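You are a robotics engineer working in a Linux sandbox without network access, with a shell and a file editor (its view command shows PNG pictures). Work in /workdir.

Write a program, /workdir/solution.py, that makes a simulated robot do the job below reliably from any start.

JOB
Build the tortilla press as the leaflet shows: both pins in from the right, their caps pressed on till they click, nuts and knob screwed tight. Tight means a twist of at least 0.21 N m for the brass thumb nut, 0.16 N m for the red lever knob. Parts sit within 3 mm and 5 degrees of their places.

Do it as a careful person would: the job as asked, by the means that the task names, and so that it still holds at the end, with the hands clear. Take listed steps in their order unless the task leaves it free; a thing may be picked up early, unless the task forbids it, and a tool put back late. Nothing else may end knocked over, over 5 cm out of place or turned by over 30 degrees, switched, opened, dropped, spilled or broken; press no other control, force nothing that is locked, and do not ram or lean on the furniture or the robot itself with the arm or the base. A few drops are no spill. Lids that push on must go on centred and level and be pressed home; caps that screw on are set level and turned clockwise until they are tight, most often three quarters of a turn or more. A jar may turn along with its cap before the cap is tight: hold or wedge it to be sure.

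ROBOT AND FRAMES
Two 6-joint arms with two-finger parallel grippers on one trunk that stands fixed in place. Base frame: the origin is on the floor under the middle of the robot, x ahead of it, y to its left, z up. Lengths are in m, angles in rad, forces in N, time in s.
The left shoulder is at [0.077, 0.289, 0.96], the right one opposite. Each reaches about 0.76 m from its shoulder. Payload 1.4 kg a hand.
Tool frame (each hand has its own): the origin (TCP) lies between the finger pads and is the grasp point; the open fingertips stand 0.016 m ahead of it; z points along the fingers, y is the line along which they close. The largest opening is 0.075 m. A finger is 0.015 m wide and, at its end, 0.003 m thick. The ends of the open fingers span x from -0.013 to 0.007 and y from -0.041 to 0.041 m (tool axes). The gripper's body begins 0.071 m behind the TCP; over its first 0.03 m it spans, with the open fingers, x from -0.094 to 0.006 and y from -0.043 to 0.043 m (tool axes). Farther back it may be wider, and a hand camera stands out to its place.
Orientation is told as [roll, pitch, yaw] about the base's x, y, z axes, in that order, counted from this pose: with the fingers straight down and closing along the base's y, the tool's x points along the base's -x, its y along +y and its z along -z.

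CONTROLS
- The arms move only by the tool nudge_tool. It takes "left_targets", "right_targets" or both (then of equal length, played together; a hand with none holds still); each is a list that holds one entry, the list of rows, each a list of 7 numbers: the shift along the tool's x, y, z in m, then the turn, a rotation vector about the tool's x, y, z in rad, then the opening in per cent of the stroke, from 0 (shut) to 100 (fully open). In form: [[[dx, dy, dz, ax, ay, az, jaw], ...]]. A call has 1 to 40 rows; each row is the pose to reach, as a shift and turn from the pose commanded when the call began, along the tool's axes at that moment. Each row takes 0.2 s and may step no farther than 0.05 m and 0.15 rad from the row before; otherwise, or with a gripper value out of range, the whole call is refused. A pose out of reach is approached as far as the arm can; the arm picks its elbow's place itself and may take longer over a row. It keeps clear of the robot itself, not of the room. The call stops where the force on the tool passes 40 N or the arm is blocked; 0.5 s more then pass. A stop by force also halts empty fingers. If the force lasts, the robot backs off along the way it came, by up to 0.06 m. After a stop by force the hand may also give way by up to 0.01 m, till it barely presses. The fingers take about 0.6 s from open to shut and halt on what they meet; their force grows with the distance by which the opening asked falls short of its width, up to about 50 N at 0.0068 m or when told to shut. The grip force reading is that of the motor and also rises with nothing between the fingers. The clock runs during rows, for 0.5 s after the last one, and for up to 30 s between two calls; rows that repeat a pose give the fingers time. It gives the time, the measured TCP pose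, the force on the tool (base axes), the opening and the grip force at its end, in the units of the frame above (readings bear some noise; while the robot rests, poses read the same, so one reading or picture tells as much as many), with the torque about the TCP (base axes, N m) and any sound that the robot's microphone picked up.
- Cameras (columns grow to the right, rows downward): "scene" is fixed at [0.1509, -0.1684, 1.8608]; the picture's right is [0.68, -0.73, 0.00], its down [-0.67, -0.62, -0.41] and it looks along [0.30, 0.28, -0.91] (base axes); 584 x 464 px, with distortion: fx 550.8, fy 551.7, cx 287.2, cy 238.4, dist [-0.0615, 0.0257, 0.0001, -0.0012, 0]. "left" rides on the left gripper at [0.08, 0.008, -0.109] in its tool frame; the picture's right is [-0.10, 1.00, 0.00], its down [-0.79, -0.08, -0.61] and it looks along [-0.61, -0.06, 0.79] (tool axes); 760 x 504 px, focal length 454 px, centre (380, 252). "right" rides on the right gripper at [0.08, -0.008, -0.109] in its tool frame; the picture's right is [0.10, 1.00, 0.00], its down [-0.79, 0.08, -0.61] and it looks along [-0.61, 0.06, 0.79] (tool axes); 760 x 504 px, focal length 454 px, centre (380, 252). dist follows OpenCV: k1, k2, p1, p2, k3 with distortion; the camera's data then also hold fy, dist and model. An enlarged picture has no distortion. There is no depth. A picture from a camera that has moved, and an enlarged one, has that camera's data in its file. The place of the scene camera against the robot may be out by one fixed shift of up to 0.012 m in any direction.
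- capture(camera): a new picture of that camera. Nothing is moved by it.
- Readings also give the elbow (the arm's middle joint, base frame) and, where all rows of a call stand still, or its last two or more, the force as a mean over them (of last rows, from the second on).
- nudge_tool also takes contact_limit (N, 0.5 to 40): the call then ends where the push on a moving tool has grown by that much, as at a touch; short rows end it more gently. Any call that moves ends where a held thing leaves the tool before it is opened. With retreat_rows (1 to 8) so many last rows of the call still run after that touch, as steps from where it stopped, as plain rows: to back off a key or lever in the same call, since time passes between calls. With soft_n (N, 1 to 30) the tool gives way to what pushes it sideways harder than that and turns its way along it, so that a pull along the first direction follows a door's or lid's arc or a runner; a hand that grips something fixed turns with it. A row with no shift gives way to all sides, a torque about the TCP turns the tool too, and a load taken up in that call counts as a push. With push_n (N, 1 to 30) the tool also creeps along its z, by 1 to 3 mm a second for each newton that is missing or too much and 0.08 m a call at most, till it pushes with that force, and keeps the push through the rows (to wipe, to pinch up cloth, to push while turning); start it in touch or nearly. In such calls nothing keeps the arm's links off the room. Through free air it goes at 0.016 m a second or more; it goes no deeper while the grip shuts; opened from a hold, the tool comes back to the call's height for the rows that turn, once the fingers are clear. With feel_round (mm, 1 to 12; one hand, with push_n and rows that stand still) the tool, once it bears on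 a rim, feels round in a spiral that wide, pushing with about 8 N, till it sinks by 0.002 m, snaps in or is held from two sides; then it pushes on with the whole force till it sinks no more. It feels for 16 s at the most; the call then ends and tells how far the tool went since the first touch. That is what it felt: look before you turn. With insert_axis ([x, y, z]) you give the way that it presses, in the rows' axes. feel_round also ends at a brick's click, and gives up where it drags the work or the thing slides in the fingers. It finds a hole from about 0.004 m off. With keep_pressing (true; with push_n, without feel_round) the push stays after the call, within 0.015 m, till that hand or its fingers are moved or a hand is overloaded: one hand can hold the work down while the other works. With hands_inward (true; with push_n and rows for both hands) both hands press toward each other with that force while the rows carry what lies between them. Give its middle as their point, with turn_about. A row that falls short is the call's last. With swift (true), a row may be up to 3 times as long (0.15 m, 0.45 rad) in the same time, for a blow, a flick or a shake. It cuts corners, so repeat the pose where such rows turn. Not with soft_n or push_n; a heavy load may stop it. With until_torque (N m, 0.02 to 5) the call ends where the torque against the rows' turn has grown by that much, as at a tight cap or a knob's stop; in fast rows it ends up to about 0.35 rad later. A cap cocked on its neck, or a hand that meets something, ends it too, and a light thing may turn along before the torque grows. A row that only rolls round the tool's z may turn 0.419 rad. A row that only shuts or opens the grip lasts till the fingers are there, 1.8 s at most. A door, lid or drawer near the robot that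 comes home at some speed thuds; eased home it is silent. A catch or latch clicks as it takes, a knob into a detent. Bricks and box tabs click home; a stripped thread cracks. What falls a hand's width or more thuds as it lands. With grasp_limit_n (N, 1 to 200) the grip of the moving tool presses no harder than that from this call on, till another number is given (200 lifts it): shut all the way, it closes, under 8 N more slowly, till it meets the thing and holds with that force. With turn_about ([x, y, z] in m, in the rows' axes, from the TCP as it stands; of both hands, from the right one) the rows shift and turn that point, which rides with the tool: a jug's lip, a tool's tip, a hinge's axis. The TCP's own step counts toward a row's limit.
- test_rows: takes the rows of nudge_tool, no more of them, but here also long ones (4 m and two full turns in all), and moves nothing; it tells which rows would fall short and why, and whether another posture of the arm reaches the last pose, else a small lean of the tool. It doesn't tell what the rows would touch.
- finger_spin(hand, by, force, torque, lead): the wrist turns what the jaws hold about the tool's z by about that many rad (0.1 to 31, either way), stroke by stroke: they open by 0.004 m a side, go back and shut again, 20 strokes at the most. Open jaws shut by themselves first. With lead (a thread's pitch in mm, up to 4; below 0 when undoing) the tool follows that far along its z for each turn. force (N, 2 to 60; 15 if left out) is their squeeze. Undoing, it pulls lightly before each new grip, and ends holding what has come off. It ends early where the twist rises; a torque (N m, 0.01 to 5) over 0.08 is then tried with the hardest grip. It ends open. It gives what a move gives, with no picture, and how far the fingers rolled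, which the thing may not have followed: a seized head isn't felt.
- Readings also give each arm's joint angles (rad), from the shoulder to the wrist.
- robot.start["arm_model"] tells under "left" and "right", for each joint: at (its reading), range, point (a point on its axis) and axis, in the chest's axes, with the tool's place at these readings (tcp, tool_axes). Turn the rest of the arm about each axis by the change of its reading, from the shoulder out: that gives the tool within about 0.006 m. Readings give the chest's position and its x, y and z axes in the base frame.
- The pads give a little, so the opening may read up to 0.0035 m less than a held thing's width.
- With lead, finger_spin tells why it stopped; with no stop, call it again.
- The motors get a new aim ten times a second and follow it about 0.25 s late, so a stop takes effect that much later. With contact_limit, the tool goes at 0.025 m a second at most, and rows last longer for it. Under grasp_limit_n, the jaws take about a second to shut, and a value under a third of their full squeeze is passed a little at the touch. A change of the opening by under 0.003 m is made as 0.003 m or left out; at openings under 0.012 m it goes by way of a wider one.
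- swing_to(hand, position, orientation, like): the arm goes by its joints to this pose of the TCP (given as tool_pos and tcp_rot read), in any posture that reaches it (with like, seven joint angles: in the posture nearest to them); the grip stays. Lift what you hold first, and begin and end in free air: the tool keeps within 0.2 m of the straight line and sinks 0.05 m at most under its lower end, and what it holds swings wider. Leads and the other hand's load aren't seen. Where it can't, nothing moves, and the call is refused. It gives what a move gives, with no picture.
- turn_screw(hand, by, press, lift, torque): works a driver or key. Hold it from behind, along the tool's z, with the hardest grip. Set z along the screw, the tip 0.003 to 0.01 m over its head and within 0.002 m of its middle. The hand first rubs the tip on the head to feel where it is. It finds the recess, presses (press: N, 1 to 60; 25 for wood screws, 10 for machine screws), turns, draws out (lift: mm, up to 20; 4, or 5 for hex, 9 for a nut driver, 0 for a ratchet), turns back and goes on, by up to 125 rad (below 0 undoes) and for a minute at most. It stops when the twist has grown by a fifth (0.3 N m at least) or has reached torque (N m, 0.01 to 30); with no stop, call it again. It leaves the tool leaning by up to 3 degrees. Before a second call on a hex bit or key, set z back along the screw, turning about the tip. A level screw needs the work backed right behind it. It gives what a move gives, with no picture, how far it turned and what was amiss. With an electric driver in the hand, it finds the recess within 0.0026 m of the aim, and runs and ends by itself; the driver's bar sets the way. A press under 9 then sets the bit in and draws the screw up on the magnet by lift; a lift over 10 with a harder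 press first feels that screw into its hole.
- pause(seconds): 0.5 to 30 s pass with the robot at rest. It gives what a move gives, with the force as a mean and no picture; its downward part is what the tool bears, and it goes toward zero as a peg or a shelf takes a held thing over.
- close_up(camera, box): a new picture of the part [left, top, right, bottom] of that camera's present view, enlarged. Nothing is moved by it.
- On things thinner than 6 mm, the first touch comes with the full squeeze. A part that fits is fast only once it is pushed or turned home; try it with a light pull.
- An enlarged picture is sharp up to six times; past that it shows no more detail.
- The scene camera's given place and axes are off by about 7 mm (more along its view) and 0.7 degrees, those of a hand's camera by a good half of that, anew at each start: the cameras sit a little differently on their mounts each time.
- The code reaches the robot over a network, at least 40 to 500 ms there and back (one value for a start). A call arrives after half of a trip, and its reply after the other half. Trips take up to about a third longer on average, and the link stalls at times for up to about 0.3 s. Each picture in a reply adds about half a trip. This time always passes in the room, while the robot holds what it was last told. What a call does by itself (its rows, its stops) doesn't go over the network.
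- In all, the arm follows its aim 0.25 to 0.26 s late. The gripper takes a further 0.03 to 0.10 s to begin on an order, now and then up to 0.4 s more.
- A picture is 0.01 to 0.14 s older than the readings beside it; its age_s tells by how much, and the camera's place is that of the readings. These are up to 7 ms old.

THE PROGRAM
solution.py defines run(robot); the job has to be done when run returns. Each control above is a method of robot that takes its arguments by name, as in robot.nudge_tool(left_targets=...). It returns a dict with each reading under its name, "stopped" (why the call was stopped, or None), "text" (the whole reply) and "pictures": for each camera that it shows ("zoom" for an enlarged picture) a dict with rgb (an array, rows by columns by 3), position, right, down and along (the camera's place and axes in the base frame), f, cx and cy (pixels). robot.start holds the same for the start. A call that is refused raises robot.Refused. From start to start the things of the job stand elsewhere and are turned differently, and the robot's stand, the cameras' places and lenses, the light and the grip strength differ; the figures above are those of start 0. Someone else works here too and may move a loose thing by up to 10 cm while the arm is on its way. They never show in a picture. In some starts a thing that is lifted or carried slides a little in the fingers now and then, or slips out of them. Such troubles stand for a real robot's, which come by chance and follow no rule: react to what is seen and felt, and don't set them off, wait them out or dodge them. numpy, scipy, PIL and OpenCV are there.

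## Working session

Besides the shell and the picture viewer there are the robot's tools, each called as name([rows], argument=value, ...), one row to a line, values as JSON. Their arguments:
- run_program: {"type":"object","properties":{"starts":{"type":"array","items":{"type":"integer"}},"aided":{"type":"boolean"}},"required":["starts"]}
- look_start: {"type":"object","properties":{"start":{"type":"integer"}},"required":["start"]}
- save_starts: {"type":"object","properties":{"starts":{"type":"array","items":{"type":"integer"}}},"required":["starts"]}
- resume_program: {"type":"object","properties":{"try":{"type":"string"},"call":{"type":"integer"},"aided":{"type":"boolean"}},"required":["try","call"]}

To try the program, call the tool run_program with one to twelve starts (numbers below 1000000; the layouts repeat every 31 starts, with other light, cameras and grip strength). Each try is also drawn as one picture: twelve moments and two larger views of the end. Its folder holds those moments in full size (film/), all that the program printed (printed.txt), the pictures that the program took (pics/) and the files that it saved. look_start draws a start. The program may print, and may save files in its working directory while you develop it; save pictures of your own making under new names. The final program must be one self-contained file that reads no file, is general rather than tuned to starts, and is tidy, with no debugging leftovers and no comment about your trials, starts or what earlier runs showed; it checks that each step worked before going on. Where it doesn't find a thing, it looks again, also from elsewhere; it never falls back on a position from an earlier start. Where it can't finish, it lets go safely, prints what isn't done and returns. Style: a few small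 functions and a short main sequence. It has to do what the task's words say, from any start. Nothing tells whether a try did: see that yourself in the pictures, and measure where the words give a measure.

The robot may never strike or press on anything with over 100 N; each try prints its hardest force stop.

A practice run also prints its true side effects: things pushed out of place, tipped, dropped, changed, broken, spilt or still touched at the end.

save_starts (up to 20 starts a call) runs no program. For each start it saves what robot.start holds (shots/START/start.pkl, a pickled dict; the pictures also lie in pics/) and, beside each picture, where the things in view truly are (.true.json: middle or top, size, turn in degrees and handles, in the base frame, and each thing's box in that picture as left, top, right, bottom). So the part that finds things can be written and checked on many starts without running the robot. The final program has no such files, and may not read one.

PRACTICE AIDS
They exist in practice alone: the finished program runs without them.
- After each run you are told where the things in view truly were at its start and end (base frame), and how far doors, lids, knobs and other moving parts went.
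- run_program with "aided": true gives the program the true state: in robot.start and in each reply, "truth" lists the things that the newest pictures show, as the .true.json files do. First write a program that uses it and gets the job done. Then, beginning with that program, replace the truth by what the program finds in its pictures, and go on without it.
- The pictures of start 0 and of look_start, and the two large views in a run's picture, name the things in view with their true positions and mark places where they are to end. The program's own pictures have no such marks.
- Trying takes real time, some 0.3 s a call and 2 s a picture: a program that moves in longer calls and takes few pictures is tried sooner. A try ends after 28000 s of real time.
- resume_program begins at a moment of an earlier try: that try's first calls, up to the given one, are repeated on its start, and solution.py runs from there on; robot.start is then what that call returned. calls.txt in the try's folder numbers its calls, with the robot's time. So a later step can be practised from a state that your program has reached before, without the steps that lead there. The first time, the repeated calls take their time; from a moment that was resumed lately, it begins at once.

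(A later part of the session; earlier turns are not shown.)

```bash
cd /workdir && cat src/g_plan.py src/h_cell.py src/i_find.py
```

```text
# ---------------------------------------------------------------- planning

KEEP_OUT = Shape(hulls=[[(x, y, z) for y in (-250, 250) for x, z in ((155, 0), (250, 290), (400, 290), (400, 0))]])
TRUNK = Shape([((-300, -450, 0), (170, 450, 865), 0)], [(2, (60, 300 * s, 850), 250, 85, 0) for s in BOTH], grain=200)
SWEEP = np.array([.5, .5, .35, .25, .2, .15])
BACK = pose(-.045 * Z)


def nearby(solids, points):
    low, high = points.min(0) - .05, points.max(0) + .05
    boxes = [place(T, shape.corners) for shape, T in solids]
    return [solid for solid, box in zip(solids, boxes) if (box.min(0) < high).all() and (box.max(0) > low).all()]


def gap_between(solids, others):
    cloud = np.concatenate([place(T, shape.skin) for shape, T in solids])
    return min((shape.distance(place(inv(T), cloud)).min() for shape, T in nearby(others, cloud)), default=.05)


def clearance(arm, q, width, solids, floor=BOARD, load=None):
    """For each posture, how far the arm with its load stays from the solids and from the floor, beyond its errors."""
    chain = links(arm.side, np.atleast_2d(q))
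    cloud = np.concatenate([place(T, shape.skin) for shape, T in hand_solids(np.eye(4), width)])
    margins = np.clip(.08 * norm(cloud * [1, 0, 1] - [0, 0, .01]), .0015, .015)
    if load:
        cloud = np.r_[cloud, place(load.local, load.kind.shape.skin[::1 + len(load.kind.shape.skin) // 300])]
    points = np.concatenate([place(chain[5] @ TOOL, cloud)] + [place(chain[j], LIMBS[j].skin) for j in (2, 3)], axis=1)
    gaps, heights = np.full(points.shape[:2], .06), points[..., 2] - floor
    for shape, T in nearby(solids, points.reshape(-1, 3)):
        box = place(T, shape.corners)
        near = ((points > box.min(0) - .05) & (points < box.max(0) + .05)).all(-1)
        gaps[near] = np.minimum(gaps[near], shape.distance(place(inv(T), points[near])))
    margins = np.r_[margins, np.zeros(len(cloud) - len(margins)), np.full(points.shape[1] - len(cloud), .01)]
    return (np.array([gaps, heights]) - margins).min(2).T


def detours(arm, q):
    """Postures by way of which the arm might leave this one."""
    T = tool_pose(arm.side, q)
    inward = unit((SHOULDER[arm.side] - T[:3, 3]) * [1, 1, 0])
    shifts = [up * Z + back * inward for up, back in product((.04, .1, .18), (0, .08, .18))] + [-.06 * T[:3, 2]]
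    ways = np.r_[joints_for(arm.side, np.array([pose(shift) @ T for shift in shifts])), [[q[0], 0, -.2, -.4, 0, q[5]]],
                 q + RANDOM.normal([0, -.25, -.1, -.1, 0, 0], .2, (25, 6))]
    return ways[room(ways - arm.errors[0]) > .12]


def eased(corners, step):
    """Joint angles at most about a step apart along the corners, gentle at both ends, and how far each has come."""
    lengths = np.r_[0, np.cumsum(norm(np.diff(corners, axis=0) * SWEEP))]
    far = (1 - np.cos(np.linspace(0, np.pi, int(lengths[-1] / step * 1.5) + 4))) / 2 * lengths[-1]
    return np.array([np.interp(far, lengths, column) for column in np.transpose(corners)]).T, far


def route(arm, goal, width, solids, floor):
    """A short path of joint angles that keeps clear of everything, or None. Near its ends it may keep less clear."""
    def gaps(q):
        return clearance(arm, q, width, solids, floor, arm.held)

    def need(end, far):
        return np.minimum(gaps(end) - .002 + np.outer(far, [.1, .35]), [.018, .07])

    @cache
    def free(a, b):
        path, far = eased([a, b], .03)
        least = np.minimum(need(a, far), need(b, far[-1] - far))
        return all((gaps(path[k::3]) > least[k::3]).all() for k in (1, 2, 0))

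    def ways_from(end):
        ways = detours(arm, end)
        return map(tuple, [end, *ways[(gaps(ways) > need(end, norm((ways - end) * SWEEP))).all(1)]])

    tracks = product([tuple(arm.joints)], ways_from(arm.joints), ways_from(goal), [tuple(goal)])
    for corners in sorted(tracks, key=lambda corners: norm(np.diff(corners, axis=0) * SWEEP).sum()):
        if free(*corners[:2]) and free(*corners[2:]) and free(*corners[1:3]):
            return eased(corners, .045)[0][1:]


class Station:
    """What it costs an arm to have a part along some poses, for each grasp and each like turn of the part."""

    def __init__(self, arm, kind, poses, solids, floor, grasps=None, force=0., slack=0.):
        self.arm, self.poses, self.solids, self.floor, self.grasps = arm, poses, solids, floor, grasps or kind.grasps
        self.force, self.slack, hands = force, slack, np.array([grasp.tool for grasp in self.grasps])[:, None, None]
        tools = np.array(poses) @ kind.likes[:, None] @ hands
        tools = np.concatenate([tools, tools[:, :, -1:] @ BACK], axis=2)
        self.q = joints_for(arm.side, tools)
        free = room(self.q - arm.errors[0]).min(-1)
        lowest = place(tools[:, :, -2], np.r_[PALM.corners[:8], LENS.corners[:8]])[..., 2].min(-1)
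        self.cost = np.where((free > .12 - 8 * slack) & (lowest > floor + .008 - slack), 1, np.inf) * (
            .15 / np.maximum(free - .08, .01) + .5 * (1 + tools[:, :, -2, 2, 2]) + .05 * abs(self.q[:, :, -2, 5]))
        if force:
            push = wrench(poses[-1][:3, 3], force * poses[-1][:3, 2])
            give = joint_twists(arm.side, self.q[:, :, -2]) @ push / STIFFNESS
            self.cost += np.where(room(self.q[:, :, -2] - arm.errors[0] - give) > .1, 6 * norm(give), np.inf)
        self.checked = np.zeros(self.cost.shape, bool)

    def favour_long_strokes(self):
        for g, like in np.argwhere(self.cost < np.inf):
            self.clear(g, like)
        steps = np.cumprod([np.roll(self.cost, k, axis=1) < np.inf for k in range(ROUND)], axis=0).sum(0) - 1
        self.cost = np.where(steps >= 3, self.cost / 4 + 25 / np.clip(steps, 1, 8), np.inf)

    def clear(self, g, like):
        if not self.checked[g, like]:
            q = self.q[g, like]
            self.checked[g, like] = True
            gap = clearance(self.arm, np.r_[q, [(q[-1] + q[-2]) / 2]], self.grasps[g].opening, self.solids, self.floor)
            T = tool_pose(self.arm.side, q[-2])
            blind = not unhidden(T[None, :3, 3], place(T, MOUNT[self.arm.side][:3, 3]), self.solids)[0]
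            self.cost[g, like] += np.inf if gap.min() < -self.slack else 2 * blind + np.exp(-max(gap[:, 0].min(), 0) / .002)
        return self.cost[g, like] < np.inf

    def best_like(self, g):
        return next((like for like in np.argsort(self.cost[g]) if self.cost[g, like] < np.inf and self.clear(g, like)), None)


def cheapest_grasp(*stations):
    """The cost and number of the grasp that looks best at all the stations."""
    costs = sum(station.cost.min(1) for station in stations) + [grasp.cost for grasp in stations[0].grasps]
    return costs.min(), costs.argmin()


def best_plan(plans):
    """A plan is an extra cost and some legs, a leg the stations that one grasp has to serve. Gives the cheapest
    plan that is free of collisions, with a grasp for each leg."""
    def price(plan):
        return plan[0] + sum(cheapest_grasp(*leg)[0] for leg in plan[1])

    prices = np.array([price(plan) for plan in plans] + [np.inf])
    while prices.min() < np.inf:
        k = prices.argmin()
        grasps = [cheapest_grasp(*leg)[1] for leg in plans[k][1]]
        if (price(plans[k]) <= prices[k]
                and all(station.best_like(g) is not None for leg, g in zip(plans[k][1], grasps) for station in leg)
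                and price(plans[k]) <= prices[k]):
            return prices[k], plans[k], grasps
        prices[k] = price(plans[k])
    return np.inf, None, None


def viewpoints(arm, focus, distance, steep, across):
    """Postures that look at a point from about that far, the most promising first."""
    count = 5000
    toward = unit(RANDOM.normal(size=(count, 3)))
    toward[:, 2] = -abs(toward[:, 2])
    far = distance * RANDOM.uniform(.75, 1.35, count)
    cameras = frame(focus - toward * far[:, None], RANDOM.normal(size=(count, 3)), toward) @ pose(turn=-.22 * X)
    q = joints_for(arm.side, cameras @ inv(arm.camera.local))
    merit = steep * -toward[:, 2] - abs(far / distance - 1) - .5 * norm((q - arm.joints) * SWEEP) - 3 * (toward @ across) ** 2
    keep = np.flatnonzero((room(q - arm.errors[0]) > .2) & (toward[:, 2] < -.25))
    keep = keep[np.argsort(-merit[keep])]
    return q[keep], cameras[keep], merit[keep]


def best_views(arm, focus, subjects, solids, floor, distance, steep, across):
    """Free postures from which the subjects (shapes with their poses) are seen well and across a direction, the best first."""
    rated = []
    for q, camera, merit in zip(*viewpoints(arm, focus, distance, steep, across)):
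        if (clearance(arm, q, arm.width, solids, floor, arm.held) > [.025, .06]).all():
            hand = hand_solids(tool_pose(arm.side, q), arm.width)[1:]
            for shape, T in subjects:
                edges = Edges(View(camera), shape, T, hand + [solid for solid in solids if solid[0] is not shape])
                near = [norm(place(T, at) - focus) < distance / 3 + .05 for at in (edges.at, shape.at)]
                merit += 5 * np.sqrt(near[0].sum() / (near[1].sum() + 1))
            rated.append((merit, q))
            if len(rated) == 70:
                break
    return [q for _, q in sorted(rated, key=lambda item: -item[0])]


# ---------------------------------------------------------------- the work cell: travelling and looking

PATCH = Shape([((-110, -150, -1), (110, 150, 0), 0)], rings=[(2, (0, 0, 0), 70, 1)], grain=100)
PARTS = [("base", BASE), ("plate", PLATE), ("lever", LEVER), ("block", BLOCK), ("fork", FORK),
         ("long pin", LONG_PIN), ("short pin", SHORT_PIN), ("knob", KNOB), ("first cap", CAP), ("second cap", CAP),
         ("first nut", NUT), ("second nut", NUT)]


class Cell:
    def __init__(self, robot):
        self.belief = Belief()
        self.arms = left, right = [Arm(robot, side, self.belief) for side in SHOULDER]
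        left.partner, right.partner = right, left
        self.parts = {name: Thing(self.belief, name, kind) for name, kind in PARTS}
        self.base, self.finger = self.parts["base"], Thing(self.belief, "finger")
        self.origin = np.array([.42, .12, TABLE])
        self.floor, self.cradles, self.spots, self.built = BOARD + .07, [], [], [self.base]

    def clicks(self):
        return sum(arm.clicks for arm in self.arms)

    def caps(self):
        return sum(part.kind is CAP for part in self.built)

    def things(self, *but):
        return [(part.kind.shape, part.pose) for part in self.parts.values() if part.known and part not in but]

    def obstacles(self, *but):
        """The parts that lie still, the cradles, the robot's trunk and the zone behind the press where the leaflet stands."""
        held = [arm.held for arm in self.arms]
        return self.things(*but, *held) + self.cradles + [(TRUNK, np.eye(4)), (KEEP_OUT, pose(self.origin))]

    def around(self, arm):
        other = arm.partner
        return self.obstacles() + other.solids() + ([(other.held.kind.shape, other.held.pose)] if other.held else [])


def travel(cell, arm, q, jaw=None):
    """Takes the arm through free air to a posture."""
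    width = arm.width if jaw is None else jaw
    path = route(arm, q, max(width, arm.width), cell.around(arm), cell.floor)
    if path is None:
        raise Trouble(f"no free way for the {arm.side} arm")
    if arm.adrift:
        arm.anchor()
    arm.trim *= 0
    arm.follow(path, jaw, rest=2)
    check_load(arm)


def check_load(arm, share=1.):
    """Allows for a slide of the held part, and notices its loss."""
    part = arm.held
    if part and arm.width < arm.grasp.width - .006:
        arm.held, arm.grasp, arm.carrying = None, None, False
        part.lose()
        raise Trouble(f"the {part.name} slipped out of the fingers")
    if part:
        part.doubt(share * np.array([1.5, .2, 1.5]), share * np.array([.5, 2.5, .5]), arm.pose @ pose(.008 * Z))


def park(cell, arm):
    home = np.array([.7 * np.sign(SHOULDER[arm.side][1]), -.1, 0, -.3, 0, 0])
    if norm(arm.joints - home) > .2 and not arm.grasp:
        travel(cell, arm, home)


def aim_camera(cell, arm, focus, subjects, distance=.27, steep=1.5, across=0 * Z, extra=()):
    """Moves the arm to a good view of the subjects; tells whether there was one."""
    for q in best_views(arm, focus, subjects, cell.around(arm) + list(extra), cell.floor, distance, steep, across)[:4]:
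        if route(arm, q, arm.width, cell.around(arm), cell.floor) is not None:
            travel(cell, arm, q)
            return True
    return False


def blockers(cell, arm, thing):
    return cell.things(thing) + arm.solids()[1:4] + arm.partner.solids()


def track(cell, arm, picture, thing, shape=None):
    """Fits a thing to the arm's newest picture and, if it fits, learns from it."""
    picture.camera = arm.camera.pose
    rates = adjoint(inv(thing.pose)) @ (thing.rates() - arm.camera.rates())
    rates[5] *= not (thing.kind and thing.kind.is_round)
    solids = [] if shape else blockers(cell, arm, thing)
    fit = Fit(picture, shape or thing.kind.shape, thing.pose, rates @ cell.belief.cov @ rates.T, solids)
    if fit.good and thing.kind is KNOB:
        stem = place(fit.pose, KNOB_STEM)
        stem = picture.project(place(inv(picture.camera), stem[unhidden(stem, picture.camera[:3, 3], solids)]))
        fit.good = len(stem) < 8 or picture.paint_score(stem, RED) > .4
    if fit.good:
        cell.belief.update(rates, *fit.evidence())
    picture.camera = arm.camera.pose
    return fit


def look(cell, arm, *parts, focus=None):
    """Takes a picture and tells which parts of the press, and of those given, it shows (or hides) as expected."""
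    picture = arm.picture(focus)
    fits = {part: track(cell, arm, picture, part) for part in dict.fromkeys([*cell.built, *parts])}
    return [part for part, fit in fits.items() if fit.good or fit.hidden and part in parts]


def wide_look(cell, arm):
    """A whole picture, from which the camera's place on the hand and the arm's errors are learnt first."""
    picture = arm.picture()
    for s in BOTH if arm.width > .06 and not arm.held else ():
        cell.finger.attach(arm, arm.pose @ pose(s * arm.width / 2 * Y), spread(.3, .1))
        track(cell, arm, picture, cell.finger, FINGER_EDGES[s])
    if cell.base.known:
        track(cell, arm, picture, cell.base)
    picture.blank(arm.solids()[1:4], 20)
    picture.blank(arm.partner.solids(), 1)
    return picture


def sweep(cell, arm, x, y):
    """A whole picture of the table round a point, if the arm can take one."""
    focus = np.array([x, y, BOARD])
    return [wide_look(cell, arm)] if aim_camera(cell, arm, focus, [(PATCH, pose(focus))], .36, 4) else []


# ---------------------------------------------------------------- finding the parts

def strike_out(picture, part):
    kind = part.kind
    fit = Fit(picture, kind.shape, part.pose, part_spread(kind, part.pose, 5, 2), picture.blockers)
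    picture.blank([(kind.shape, fit.pose if fit.good else part.pose)], 1)


def rated(picture, kind, T):
    """How well a picture shows a part near a pose, and the pose that it shows."""
    tilt = 5 if kind in (BLOCK, LEVER, KNOB, PLATE) else 2
    fit = Fit(picture, kind.shape, T, part_spread(kind, T, 4, [tilt, tilt, 2]), picture.blockers)
    if fit.hidden:
        return 0, T
    paint = picture.paint_score(picture.project(place(fit.edges.seen, kind.core)), kind.paint)
    return (fit.merit + .25 * paint) * min(1, fit.edges.shown / .8) ** .5, fit.pose


def sighting(pictures, kind, allowed, level=BOARD):
    """The rating and pose of the best match for a part that rests on a level."""
    return max((rated(picture, kind, T) for picture, rest in product(pictures, kind.rests)
                for T in candidates(picture, kind, pose((level - .002) * Z) @ rest, allowed)),
               key=lambda match: match[0], default=(0, None))


def found_at(part, T):
    part.attach(None, T, part_spread(part.kind, T, 7, [5, 5, 4]))
    part.sure = False


def search(cell, pictures, parts):
    """Looks for parts in whole pictures, the largest first, and tells whether it found them all."""
    for picture, part in product(pictures, cell.parts.values()):
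        if part.known:
            strike_out(picture, part)
    for part in parts:
        def allowed(xy):
            free = (xy[:, 0] > .17) & (xy[:, 0] < cell.origin[0] + .19) & (abs(xy[:, 1] - cell.origin[1]) < .62)
            return free & np.all([norm(xy - wrong[:2]) > .025 for wrong in part.not_at], axis=0)

        rating, T = sighting(pictures, part.kind, allowed)
        if rating > .62:
            found_at(part, T)
            for picture in pictures:
                strike_out(picture, part)
    return all(part.known for part in parts)


def hunt(cell, part, near):
    """Looks for a part round a point, then all over the table, with either hand."""
    grid = [cell.origin[:2] + offset for offset in product((-.12, .05), np.arange(-.45, .5, .15))]
    for spot in [near[:2], near[:2]] + sorted(grid, key=lambda spot: norm(spot - near[:2])):
        spot = spot + RANDOM.uniform(-.03, .03, 2)
        arm = min(cell.arms, key=lambda arm: norm(spot - SHOULDER[arm.side][:2]) + 9 * bool(arm.held))
        park(cell, arm.partner)
        if search(cell, sweep(cell, arm, *spot), [part]):
            return
    raise Trouble(f"the {part.name} was not found")


def survey(cell):
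    """Finds the base, then the parts to its left and right."""
    parts = list(cell.parts.values())
    for arm in cell.arms[::-1]:
        park(cell, arm)
    hunt(cell, cell.base, np.array([.47, .12]))
    T = frame([*cell.base.pose[:2, 3], TABLE], cell.base.pose[:3, 1], Z)
    cell.base.attach(None, T, part_spread(BASE, T, [15, 15, .3], [.4, .4, 3]))
    cell.origin = np.r_[cell.base.middle[:2], TABLE]
    for arm, side, wanted in zip(cell.arms, (1, -1), (parts[1:4], parts[4:])):
        park(cell, arm.partner)
        offsets = [(0, 0), (-.1, .25), (.06, .27)] + [(0, .38)] * (side > 0)
        pictures = [picture for x, y in offsets for picture in sweep(cell, arm, *cell.origin[:2] + [x, side * y])]
        search(cell, pictures, wanted)
        for part in wanted:
            part.last = cell.origin + side * .27 * Y
    cell.floor = BOARD


def turned_round(part):
    """The part's pose had it lain the other way round."""
    return spin(Z, np.pi, part.middle) @ part.pose


def way_round(cell, arm, picture, part):
    """How much better a picture shows the part as believed than the other way round, by the edges that differ."""
    kind, solids = part.kind, blockers(cell, arm, part)
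    fits = [Fit(picture, kind.shape, T, part_spread(kind, T, 1.5, 2), solids) for T in (part.pose, turned_round(part))]
    if not all(fit.merit for fit in fits):
        return 0
    apart = norm(fits[0].edges.pixels[:, None] - fits[1].edges.pixels) / fits[0].edges.scale.mean()
    differing = [apart.min(1) > .0016, apart.min(0) > .0016]
    return np.subtract(*[((fit.scores - .3) * fit.edges.weights)[own].sum() for fit, own in zip(fits, differing)])


def recheck(cell, arm, picture, part):
    """Takes up another pose for a loose part, as after it has rolled, if the picture shows that one clearly better."""
    picture.blockers = blockers(cell, arm, part)
    level = max(underside(part.kind, part.pose) - .006 * part.cradled, BOARD)
    rating, T = sighting([picture], part.kind, lambda xy: norm(xy - part.middle[:2]) < .03, level)
    better = rating > max(rated(picture, part.kind, part.pose)[0] + .06, .62)
    if better:
        found_at(part, T)
    return better


def watcher_for(cell, point):
    return min((arm for arm in cell.arms if not arm.held), key=lambda arm: norm(point - SHOULDER[arm.side]))


def inspect(cell, part, focus=None):
    """Looks closely at a part from several sides; tells whether it is where it was believed to be."""
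    arm, view, hits, evidence = watcher_for(cell, part.middle), 0 * Z, 0, 0
    size = part.kind.shape.radius if focus is None else .02
    park(cell, arm.partner)
    for _ in range(4):
        point = part.middle if focus is None else focus
        if aim_camera(cell, arm, point, [(part.kind.shape, part.pose)], .17 + 1.2 * size, 1, view):
            view, picture = unit(point - arm.camera.pose[:3, 3]), arm.picture()
            if part is not cell.base:
                track(cell, arm, picture, cell.base)
                if not part.parent and recheck(cell, arm, picture, part):
                    hits = evidence = 0
            if part.kind.two_ways and not part.sure:
                if part.kind is CAP and track(cell, arm, picture, part).good:
                    picture = arm.picture(part.middle, .035)
                evidence += way_round(cell, arm, picture, part)
                if evidence < 0:
                    evidence = -evidence
                    part.attach(None, turned_round(part), part_spread(part.kind, turned_round(part), 4, 4))
            hits += track(cell, arm, picture, part).good
        if hits >= 2 and (part.sure or not part.kind.two_ways or evidence > 1):
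            break
    part.sure = hits >= 2
    return part.sure


def locate(cell, part):
    """Makes sure of where a part lies, and finds it again if it has been moved or dropped."""
    for _ in range(4):
        if not part.known:
            hunt(cell, part, part.last)
        known = part.sure
        if inspect(cell, part):
            return
        part.not_at = part.not_at + [part.middle] if not known else []
        part.lose()
    raise Trouble(f"the {part.name} could not be made out")
```

```bash
cd /workdir && cat src/d_parts.py src/f_arm.py
```

```text
# ---------------------------------------------------------------- the parts
# Sizes in mm. Each part goes into its place along its own -z; on the press, x points to the hinge, y to the left.

class Kind:
    def __init__(self, shape, paint, mass=0., sites=(), rests=(np.eye(4),), entry=0, lead=(0, 0, 0), turns=1,
                 two_ways=False, torque=0.):
        """A site is a point to grip, the axis to close along, the width there and an extra cost. The entry is how far from its
        place the part first meets its mate, and the lead where. It looks the same in so many turns about z."""
        self.shape, self.paint, self.mass, self.rests = shape, paint, mass, rests
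        self.entry, self.lead, self.is_round = entry * MM, np.array(lead) * MM, turns == ROUND
        self.two_ways, self.torque = two_ways, torque
        self.likes = spin(Z, np.arange(turns) * 2 * np.pi / turns)
        cloud = RANDOM.uniform(shape.corners.min(0), shape.corners.max(0), (6000, 3))
        inside = cloud[shape.distance(cloud) < 0]
        self.centre = inside.mean(0) * [not self.is_round, not self.is_round, 1]
        self.core = inside[shape.distance(inside) < -.0015][:40]
        self.grasps = [grasp for site in sites for grasp in grasps_at(self, *site)]


class Grasp:
    def __init__(self, tool, width, cost):
        self.tool, self.width, self.cost = tool, width, cost
        self.opening = min(width + .016, .075)


def grasps_at(kind, point, axis, width, cost=0):
    """Tool poses in the part's frame, for each lean of the fingers and each depth of their bite."""
    site = frame(np.array(point) * MM, axis, Z)
    patch = place(site, list(product(np.linspace(-.012, .012, 9) * (not kind.is_round), [0], np.linspace(-.012, .012, 25))))
    patch = patch[kind.shape.distance(patch + axis * (width / 2 - 2) * MM) < 0]
    for lean, flip, bite in product(range(15, 150, 15) if kind.is_round else range(-60, 75, 15), (0, np.pi), (0, 4, 7, 11, 15)):
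        tool = site @ spin(Y, lean * DEG) @ spin(Z, flip) @ DOWN @ pose((bite * MM - TIP) * Z)
        x, _, z = place(inv(tool), patch).T
        touch = np.mean((z < TIP - MM) & (x < .0055) & (x > .9 * (z - TIP) - .0045))
        hand = np.concatenate([place(T, shape.skin) for shape, T in hand_solids(tool, (width + 8) * MM)])
        if touch > .12 and kind.shape.distance(hand).min() > .0015:
            yield Grasp(tool, width * MM, cost + .12 / touch + 1.5 * np.exp(-bite / 4) + 4 * norm(site[:2, 3] - kind.centre[:2]))


def lying(height, tilt=90):
    return pose([0, 0, height * MM], Y * tilt * DEG)


def pin(length, mass, site):
    shape = Shape(rods=[(2, (0, 0, 0), 15.8, 9.3, .6), (2, (0, 0, -length), (4, length + 1), (2.3, 3.9, 3.9), 0)], fault=.7)
    return Kind(shape, STEEL, mass, [site], [lying(9.3, 90 - 5.4 / length / DEG)],
                length, (0, 0, -length), ROUND, True)


ROUND = 24
DARK, LIGHT, STEEL, RED, BRASS = (.55, .42), (.47, .8), (.1, .12), (1.35, .18), (.35, 1.4)
BASE = Kind(Shape(
    [((-132, -85, 0), (111.8, 85, 30.3), 2), ((107.4, -63, 29), (114.9, 63, 41.8), .5),
     ((83.2, 62, 29), (114.9, 85, 54), .5), ((83.2, -85, 29), (114.9, -62, 54), .5)],
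    [(2, (-110, 68 * s, 29), 34.5, 3.9, 0) for s in BOTH],
    rings=[(1, (95, y * s, 42.1), 4.6, out * s) for s in BOTH for y, out in ((85, 1), (62, -1))]
    + [(2, (-110, 68 * s, 64.2), 3, 1) for s in BOTH] + [(2, (0, 0, 30.3), 70, 1)]), DARK)
PLATE = Kind(Shape(
    [((-79.5, -80, 0), (80.1, 80, 22), 1.5), ((-75.1, -20, 19), (65.4, 20, 39.8), 1.5),
     ((77, -61.1, 2.7), (88, 61.1, 20.7), .3)],
    [(1, (95, -61.1, 12.1), 122.2, 11.5, .3)] + [(2, (x, 0, 39), 12.2, 3.85, 0) for x in (12.1, 40.1)],
    rings=[(1, (95, 61.1 * s, 12.1), 4.4, s) for s in BOTH] + [(2, (x, 0, 52.2), 2.8, 1) for x in (12.1, 40.1)]),
    DARK, .45, [((8, 0, 31), Y, 40), ((26.1, 0, 47), X, 35.7, 5)], entry=23, lead=(95, 0, 0))
BLOCK = Kind(Shape([((-27, -18, 0), (27, 18, 21.7), .5)], rings=[(2, (14 * s, 0, 21.7), 4.7, 1) for s in BOTH]),
             LIGHT, .03, [((0, 0, 11), Y, 36), ((0, 0, 11), X, 54)], entry=12.4, turns=2)
FORK = Kind(Shape(
    [((-20, -85, 0), (20, 85, 12), .5), ((4.7, -17, 11), (17.8, 17, 61.8), .5),
     ((-17.8, 15.8, 11), (17.8, 30, 93.2), .5), ((-17.8, -30, 11), (17.8, -15.8, 93.2), .5)],
    rings=[(1, (0, y * s, 75.5), 4.6, out * s) for s in BOTH for y, out in ((30, 1), (15.8, -1))]
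    + [(2, (0, 68 * s, 12), 4.7, 1) for s in BOTH]),
    LIGHT, .12, [((0, 0, 80), Y, 60)] + [((0, 23 * s, 80), X, 35.6) for s in BOTH], entry=34, two_ways=True)
LEVER = Kind(Shape(
    [((7.8, -14.8, -12.1), (249.6, 14.8, 12.1), 1.5)],
    [(1, (0, -14.8, 0), 29.6, 12.9, .3), (2, (228.7, 0, 11), 14.5, 3.9, 0)],
    rings=[(1, (0, 14.8 * s, 0), 4.5, s) for s in BOTH] + [(2, (228.7, 0, 26.2), 3, 1)]),
    DARK, .12, [((x, 0, 0), Y, 29.6) for x in (120, 85, 155)], [pose(Z * .0125)], entry=31, two_ways=True)
LONG_PIN, SHORT_PIN = pin(184.7, .1, ((0, 0, -60), Y, 7.8)), pin(74.5, .06, ((0, 0, 8), Y, 18.6))
CAP = Kind(Shape(rods=[(2, (0, 0, 0), (19.1, 22.1), (9, 9, 5.9), 0)], rings=[(2, (0, 0, 0), 4.2, -1)]),
           RED, .005, [((0, 0, 11), Y, 18)], [lying(9), np.eye(4)], entry=12, turns=ROUND, two_ways=True)
NUT = Kind(Shape(rods=[(2, (0, 0, 0), 9, 8.9, .3), (2, (0, 0, 8), 12.2, 13.8, .3)],
                 rings=[(2, (0, 0, 20.2), 4.2, 1), (2, (0, 0, 0), 4.2, -1)], fault=.3),
           BRASS, .05, [((0, 0, 14), Y, 27.4)], [np.eye(4), lying(13.4), lying(20.2, 180)], entry=22, turns=ROUND, torque=.21)
KNOB = Kind(Shape(rods=[(2, (0, 0, 0), 17, 10, .3), (2, (0, 0, 15), (6, 20, 26), (10, 17, 17, 11), 0)],
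                  rings=[(2, (0, 0, 0), 4.2, -1)]),
            RED, .03, [((0, 0, 27), Y, 34)], [lying(18.8, 95), np.eye(4)], entry=14, turns=ROUND, torque=.16)

KNOB_STEM = RANDOM.permutation(rod_corners(2, (0, 0, 2), 6, 7)) * MM
KNOB.core[::2] = KNOB_STEM[:20]
HEAD_GRASPS = SHORT_PIN.grasps
CRADLES = {kind: Shape(rods=[(2, (0, 0, z - 5), 10, 9, 0) for z in at])
           for kind, at in ((LONG_PIN, (-12, -160)), (SHORT_PIN, (-12, -55)), (CAP, (10,)))}

# ---------------------------------------------------------------- what is believed about parts and arms

class Belief:
    """The covariance of a Kalman filter, whose members keep their own means."""

    def __init__(self):
        self.cov, self.members = np.zeros((0, 0)), []

    def add(self, member, cov):
        first = len(self.cov)
        self.cov = block_diag(self.cov, cov)
        self.members.append(member)
        return slice(first, len(self.cov))

    def fade(self, slot, keep, cov):
        self.cov[slot] *= keep
        self.cov[:, slot] *= keep
        self.cov[slot, slot] += cov

    def update(self, rates, info, pull):
        cross = self.cov @ rates.T
        gain = cross @ inv(np.eye(len(info)) + info @ rates @ cross)
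        self.cov -= gain @ info @ cross.T
        self.cov = (self.cov + self.cov.T) / 2
        for member in self.members:
            member.correct((gain @ pull)[member.slot])


class Thing:
    """Something with a pose, counted from its parent (a part or a hand) or else from the robot's base."""

    def __init__(self, belief, name, kind=None):
        self.belief, self.name, self.kind = belief, name, kind
        self.parent, self.local, self.sure, self.last, self.not_at = None, None, False, None, []
        self.slot, self.cradled = belief.add(self, np.zeros((6, 6))), kind in CRADLES

    @property
    def pose(self):
        return self.parent.pose @ self.local if self.parent else self.local

    @property
    def known(self):
        return self.local is not None and (not self.parent or self.parent.known)

    @property
    def middle(self):
        return place(self.pose, self.kind.shape.middle)

    def rates(self):
        rates = self.parent.rates() if self.parent else np.zeros((6, len(self.belief.cov)))
        rates[:, self.slot] += adjoint(self.pose)
        return rates

    def correct(self, change):
        if self.local is not None:
            self.local = nudged(self.local, change)

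    def attach(self, parent, T, cov=np.zeros((6, 6))):
        self.parent, self.local = parent, inv(parent.pose) @ T if parent else T
        self.belief.fade(self.slot, 0, cov)

    def lose(self):
        self.last, self.parent, self.local, self.sure = self.middle, None, None, False

    def doubt(self, shift, turn, axes=None):
        self.belief.fade(self.slot, 1, part_spread(self.kind, self.pose, shift, turn, axes))


def part_spread(kind, T, shift, turn, axes=None):
    """Doubt about a part's pose, given in some axes (or the base's, at its middle), in the part's own axes."""
    A = adjoint(inv(T) @ (pose(place(T, kind.shape.middle)) if axes is None else axes))
    A[5] *= not kind.is_round
    return A @ spread(shift, turn) @ A.T


class Arm:
    """Each joint truly stands off its reading by an offset, a flex under torque, backlash and a changing rest."""
    known = True
    ERRORS = np.array([[0, -8, 0, 0, 0, 0], [0, 1, .1, 7, 6, 6], [1, 0, 0, 1.2, 1.7, .7], [0] * 6]) * 1e-3
    DOUBTS = np.array([[22, 14, 10, 28, 28, 55], [.5, .4, .6, 3, 5, 3], [.7, .3, .3, 1.5, 1.5, 1], [1.2, 1.2, 1.5, 3, 3, 3]]) * 1e-3

    def __init__(self, robot, side, belief):
        self.robot, self.side, self.belief = robot, side, belief
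        self.errors, self.slot = self.ERRORS.copy(), belief.add(self, np.diag(self.DOUBTS.ravel() ** 2))
        self.q, self.goal, self.way, self.trim, self.push, self.outside = None, *np.zeros((5, 6))
        self.held, self.grasp, self.carrying, self.clicks = None, None, False, 0
        self.read(robot.start)
        self.command, self.adrift, self.jaw, self.partner = tool_pose(side, self.q), True, self.width, None
        self.camera = Thing(belief, "camera")
        self.camera.attach(self, self.pose @ MOUNT[side], spread([2.8, 2.8, 3.8], .25))

    def read(self, reply):
        T = pose(reply[self.side + "_tool_pos"], Rotation.from_euler("xyz", reply[self.side + "_tcp_rot"]).as_rotvec())
        q = joints_for(self.side, T @ DOWN)
        if self.q is not None:
            keep = np.exp(-norm(q - self.q) / .25)
            self.errors[3] *= keep
            self.belief.fade(slice(self.slot.stop - 6, self.slot.stop), keep, np.diag(self.DOUBTS[3] ** 2) * (1 - keep ** 2))
        self.q, self.width, self.reply = q, reply[self.side + "_grip_width"], reply
        self.torque, self.factors = np.array(reply[self.side + "_wrist_torque"]), self.error_factors(q, self.outside)
        self.correct(np.zeros(24))

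    def error_factors(self, q, outside):
        torques = own_torques(self.side, q) + outside
        return np.array([np.ones(6), torques, np.clip(torques / .1 - self.way, -1, 1), np.ones(6)])

    def correct(self, change):
        self.errors += change.reshape(4, 6)
        self.joints = self.q + (self.errors * self.factors).sum(0)
        self.pose = tool_pose(self.side, self.joints)

    def rates(self):
        rates = np.zeros((6, len(self.belief.cov)))
        rates[:, self.slot] = np.tile(joint_twists(self.side, self.joints).T, 4) * self.factors.ravel()
        return rates

    def room(self, T):
        return room(joints_for(self.side, T) - self.errors[0])

    def solids(self):
        return arm_solids(self.side, self.joints, self.width)

    def picture(self, focus=None, reach=.083):
        """A new picture, enlarged to show no more than some reach round a point."""
        point = Z if focus is None else place(inv(self.camera.pose), focus)
        share = View.f * reach / max(point[2], .01) / View.centre[1]
        if focus is None or share > .8:
            return Picture(self.robot.capture(camera=self.side)["pictures"][self.side], self.camera.pose)
        half = View.centre * max(share, .25)
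        middle = np.clip(View(self.camera.pose).project(point), half, View.size - half)
        box = np.r_[middle - half, middle + half].round().astype(int).tolist()
        return Picture(self.robot.close_up(camera=self.side, box=box)["pictures"]["zoom"], self.camera.pose)

    def aims(self, path, push):
        """The commands that bring the soft joints truly along a path, under the load and a growing push."""
        aims = []
        for k, q in enumerate(path, 1):
            load = -(self.push + (push - self.push) * k / len(path))
            if self.carrying:
                centre = place(tool_pose(self.side, q) @ self.held.local, self.held.kind.centre)
                load = load + wrench(centre, -9.81 * self.held.kind.mass * Z)
            moved = abs(q - self.goal) > .004
            self.way, self.goal = np.where(moved, np.sign(q - self.goal), self.way), np.where(moved, q, self.goal)
            self.outside = joint_twists(self.side, q) @ load
            reading = q - (self.errors * self.error_factors(q, self.outside)).sum(0)
            aims.append(reading - self.outside / STIFFNESS + FRICTION * self.way + self.trim)
        self.push = push
        return tool_pose(self.side, np.array(aims))

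    def follow(self, path, jaw=None, push=np.zeros(6), rest=1):
        """Goes along a path of joint angles, one a row; jaw is the opening at its end, or for each row."""
        aims = self.aims(path, push)
        jaws = np.broadcast_to(self.jaw if jaw is None else jaw, len(aims))
        rows = []
        for before, aim, self.jaw in zip([self.command, *aims], aims, jaws):
            step = twist(inv(before) @ aim)
            rows += [(T, self.jaw) for T in line(before, aim, int(max(norm(step[:3]) / .045, norm(step[3:]) / .14)) + 1)]
        rows += rows[-1:] * rest
        while rows:
            now, rows = rows[:40], rows[40:]
            targets = [[*twist(inv(self.command) @ T).tolist(), float(np.clip(jaw / .00075, 0, 100))] for T, jaw in now]
            self.read(self.robot.nudge_tool(**{self.side + "_targets": [targets]}))
            self.command = now[-1][0]
            self.clicks += "snap" in self.reply["text"]
            if self.reply["stopped"] or "out of reach" in self.reply["text"]:
                for arm in (self, self.partner) if self.reply["stopped"] else (self,):
                    arm.read(self.reply)
                    arm.command, arm.adrift, arm.push = tool_pose(arm.side, arm.q), True, np.zeros(6)
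                raise Trouble(f"the {self.side} arm was stopped")

    def move(self, T, speed=.02, **how):
        """Goes straight to a pose, at so many metres a row."""
        step = twist(inv(self.pose) @ T)
        steps = int(max(norm(step[:3]) / speed, norm(step[3:]) / (5 * speed))) + 1
        self.follow(joints_for(self.side, line(self.pose, T, steps)), **how)

    def miss(self, T, point=(0, 0, .01)):
        """How far a point of the tool is from where it is in a pose, with a share for the turn."""
        return norm(place(self.pose, point) - place(T, point)) + .02 * norm(twist(inv(T) @ self.pose)[3:])

    def steer(self, T, point=(0, 0, .01)):
        """Trims the commands by what a point of the tool has missed a pose; slight turns are left to the friction."""
        turn = twist(inv(self.pose) @ T)[3:]
        goal = self.pose @ pose(turn=turn - np.clip(turn, -.006, .006))
        goal[:3, 3] += place(T, point) - place(goal, point)
        self.trim = np.clip(self.trim + .8 * (joints_for(self.side, goal) - self.joints), -.06, .06)

    def settle(self, T, within, point=(0, 0, .01)):
        """Goes to a pose in free air, till a point of the tool has truly got there."""
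        for _ in range(4):
            self.move(T)
            if self.miss(T, point) < within:
                return
            self.steer(T, point)
        if self.miss(T, point) > .006:
            raise Trouble(f"the {self.side} hand is held up by something")

    def grip(self, jaw):
        self.follow([self.joints], jaw, self.push, rest=3)

    def anchor(self):
        """In free air, makes the commanded pose known again."""
        T = self.command @ DOWN
        with suppress(self.robot.Refused):
            self.read(self.robot.swing_to(hand=self.side, position=T[:3, 3].tolist(), like=list(self.reply[self.side + "_joint angles"]),
                                          orientation=Rotation.from_matrix(T[:3, :3]).as_euler("xyz").tolist()))
            self.adrift = False
```

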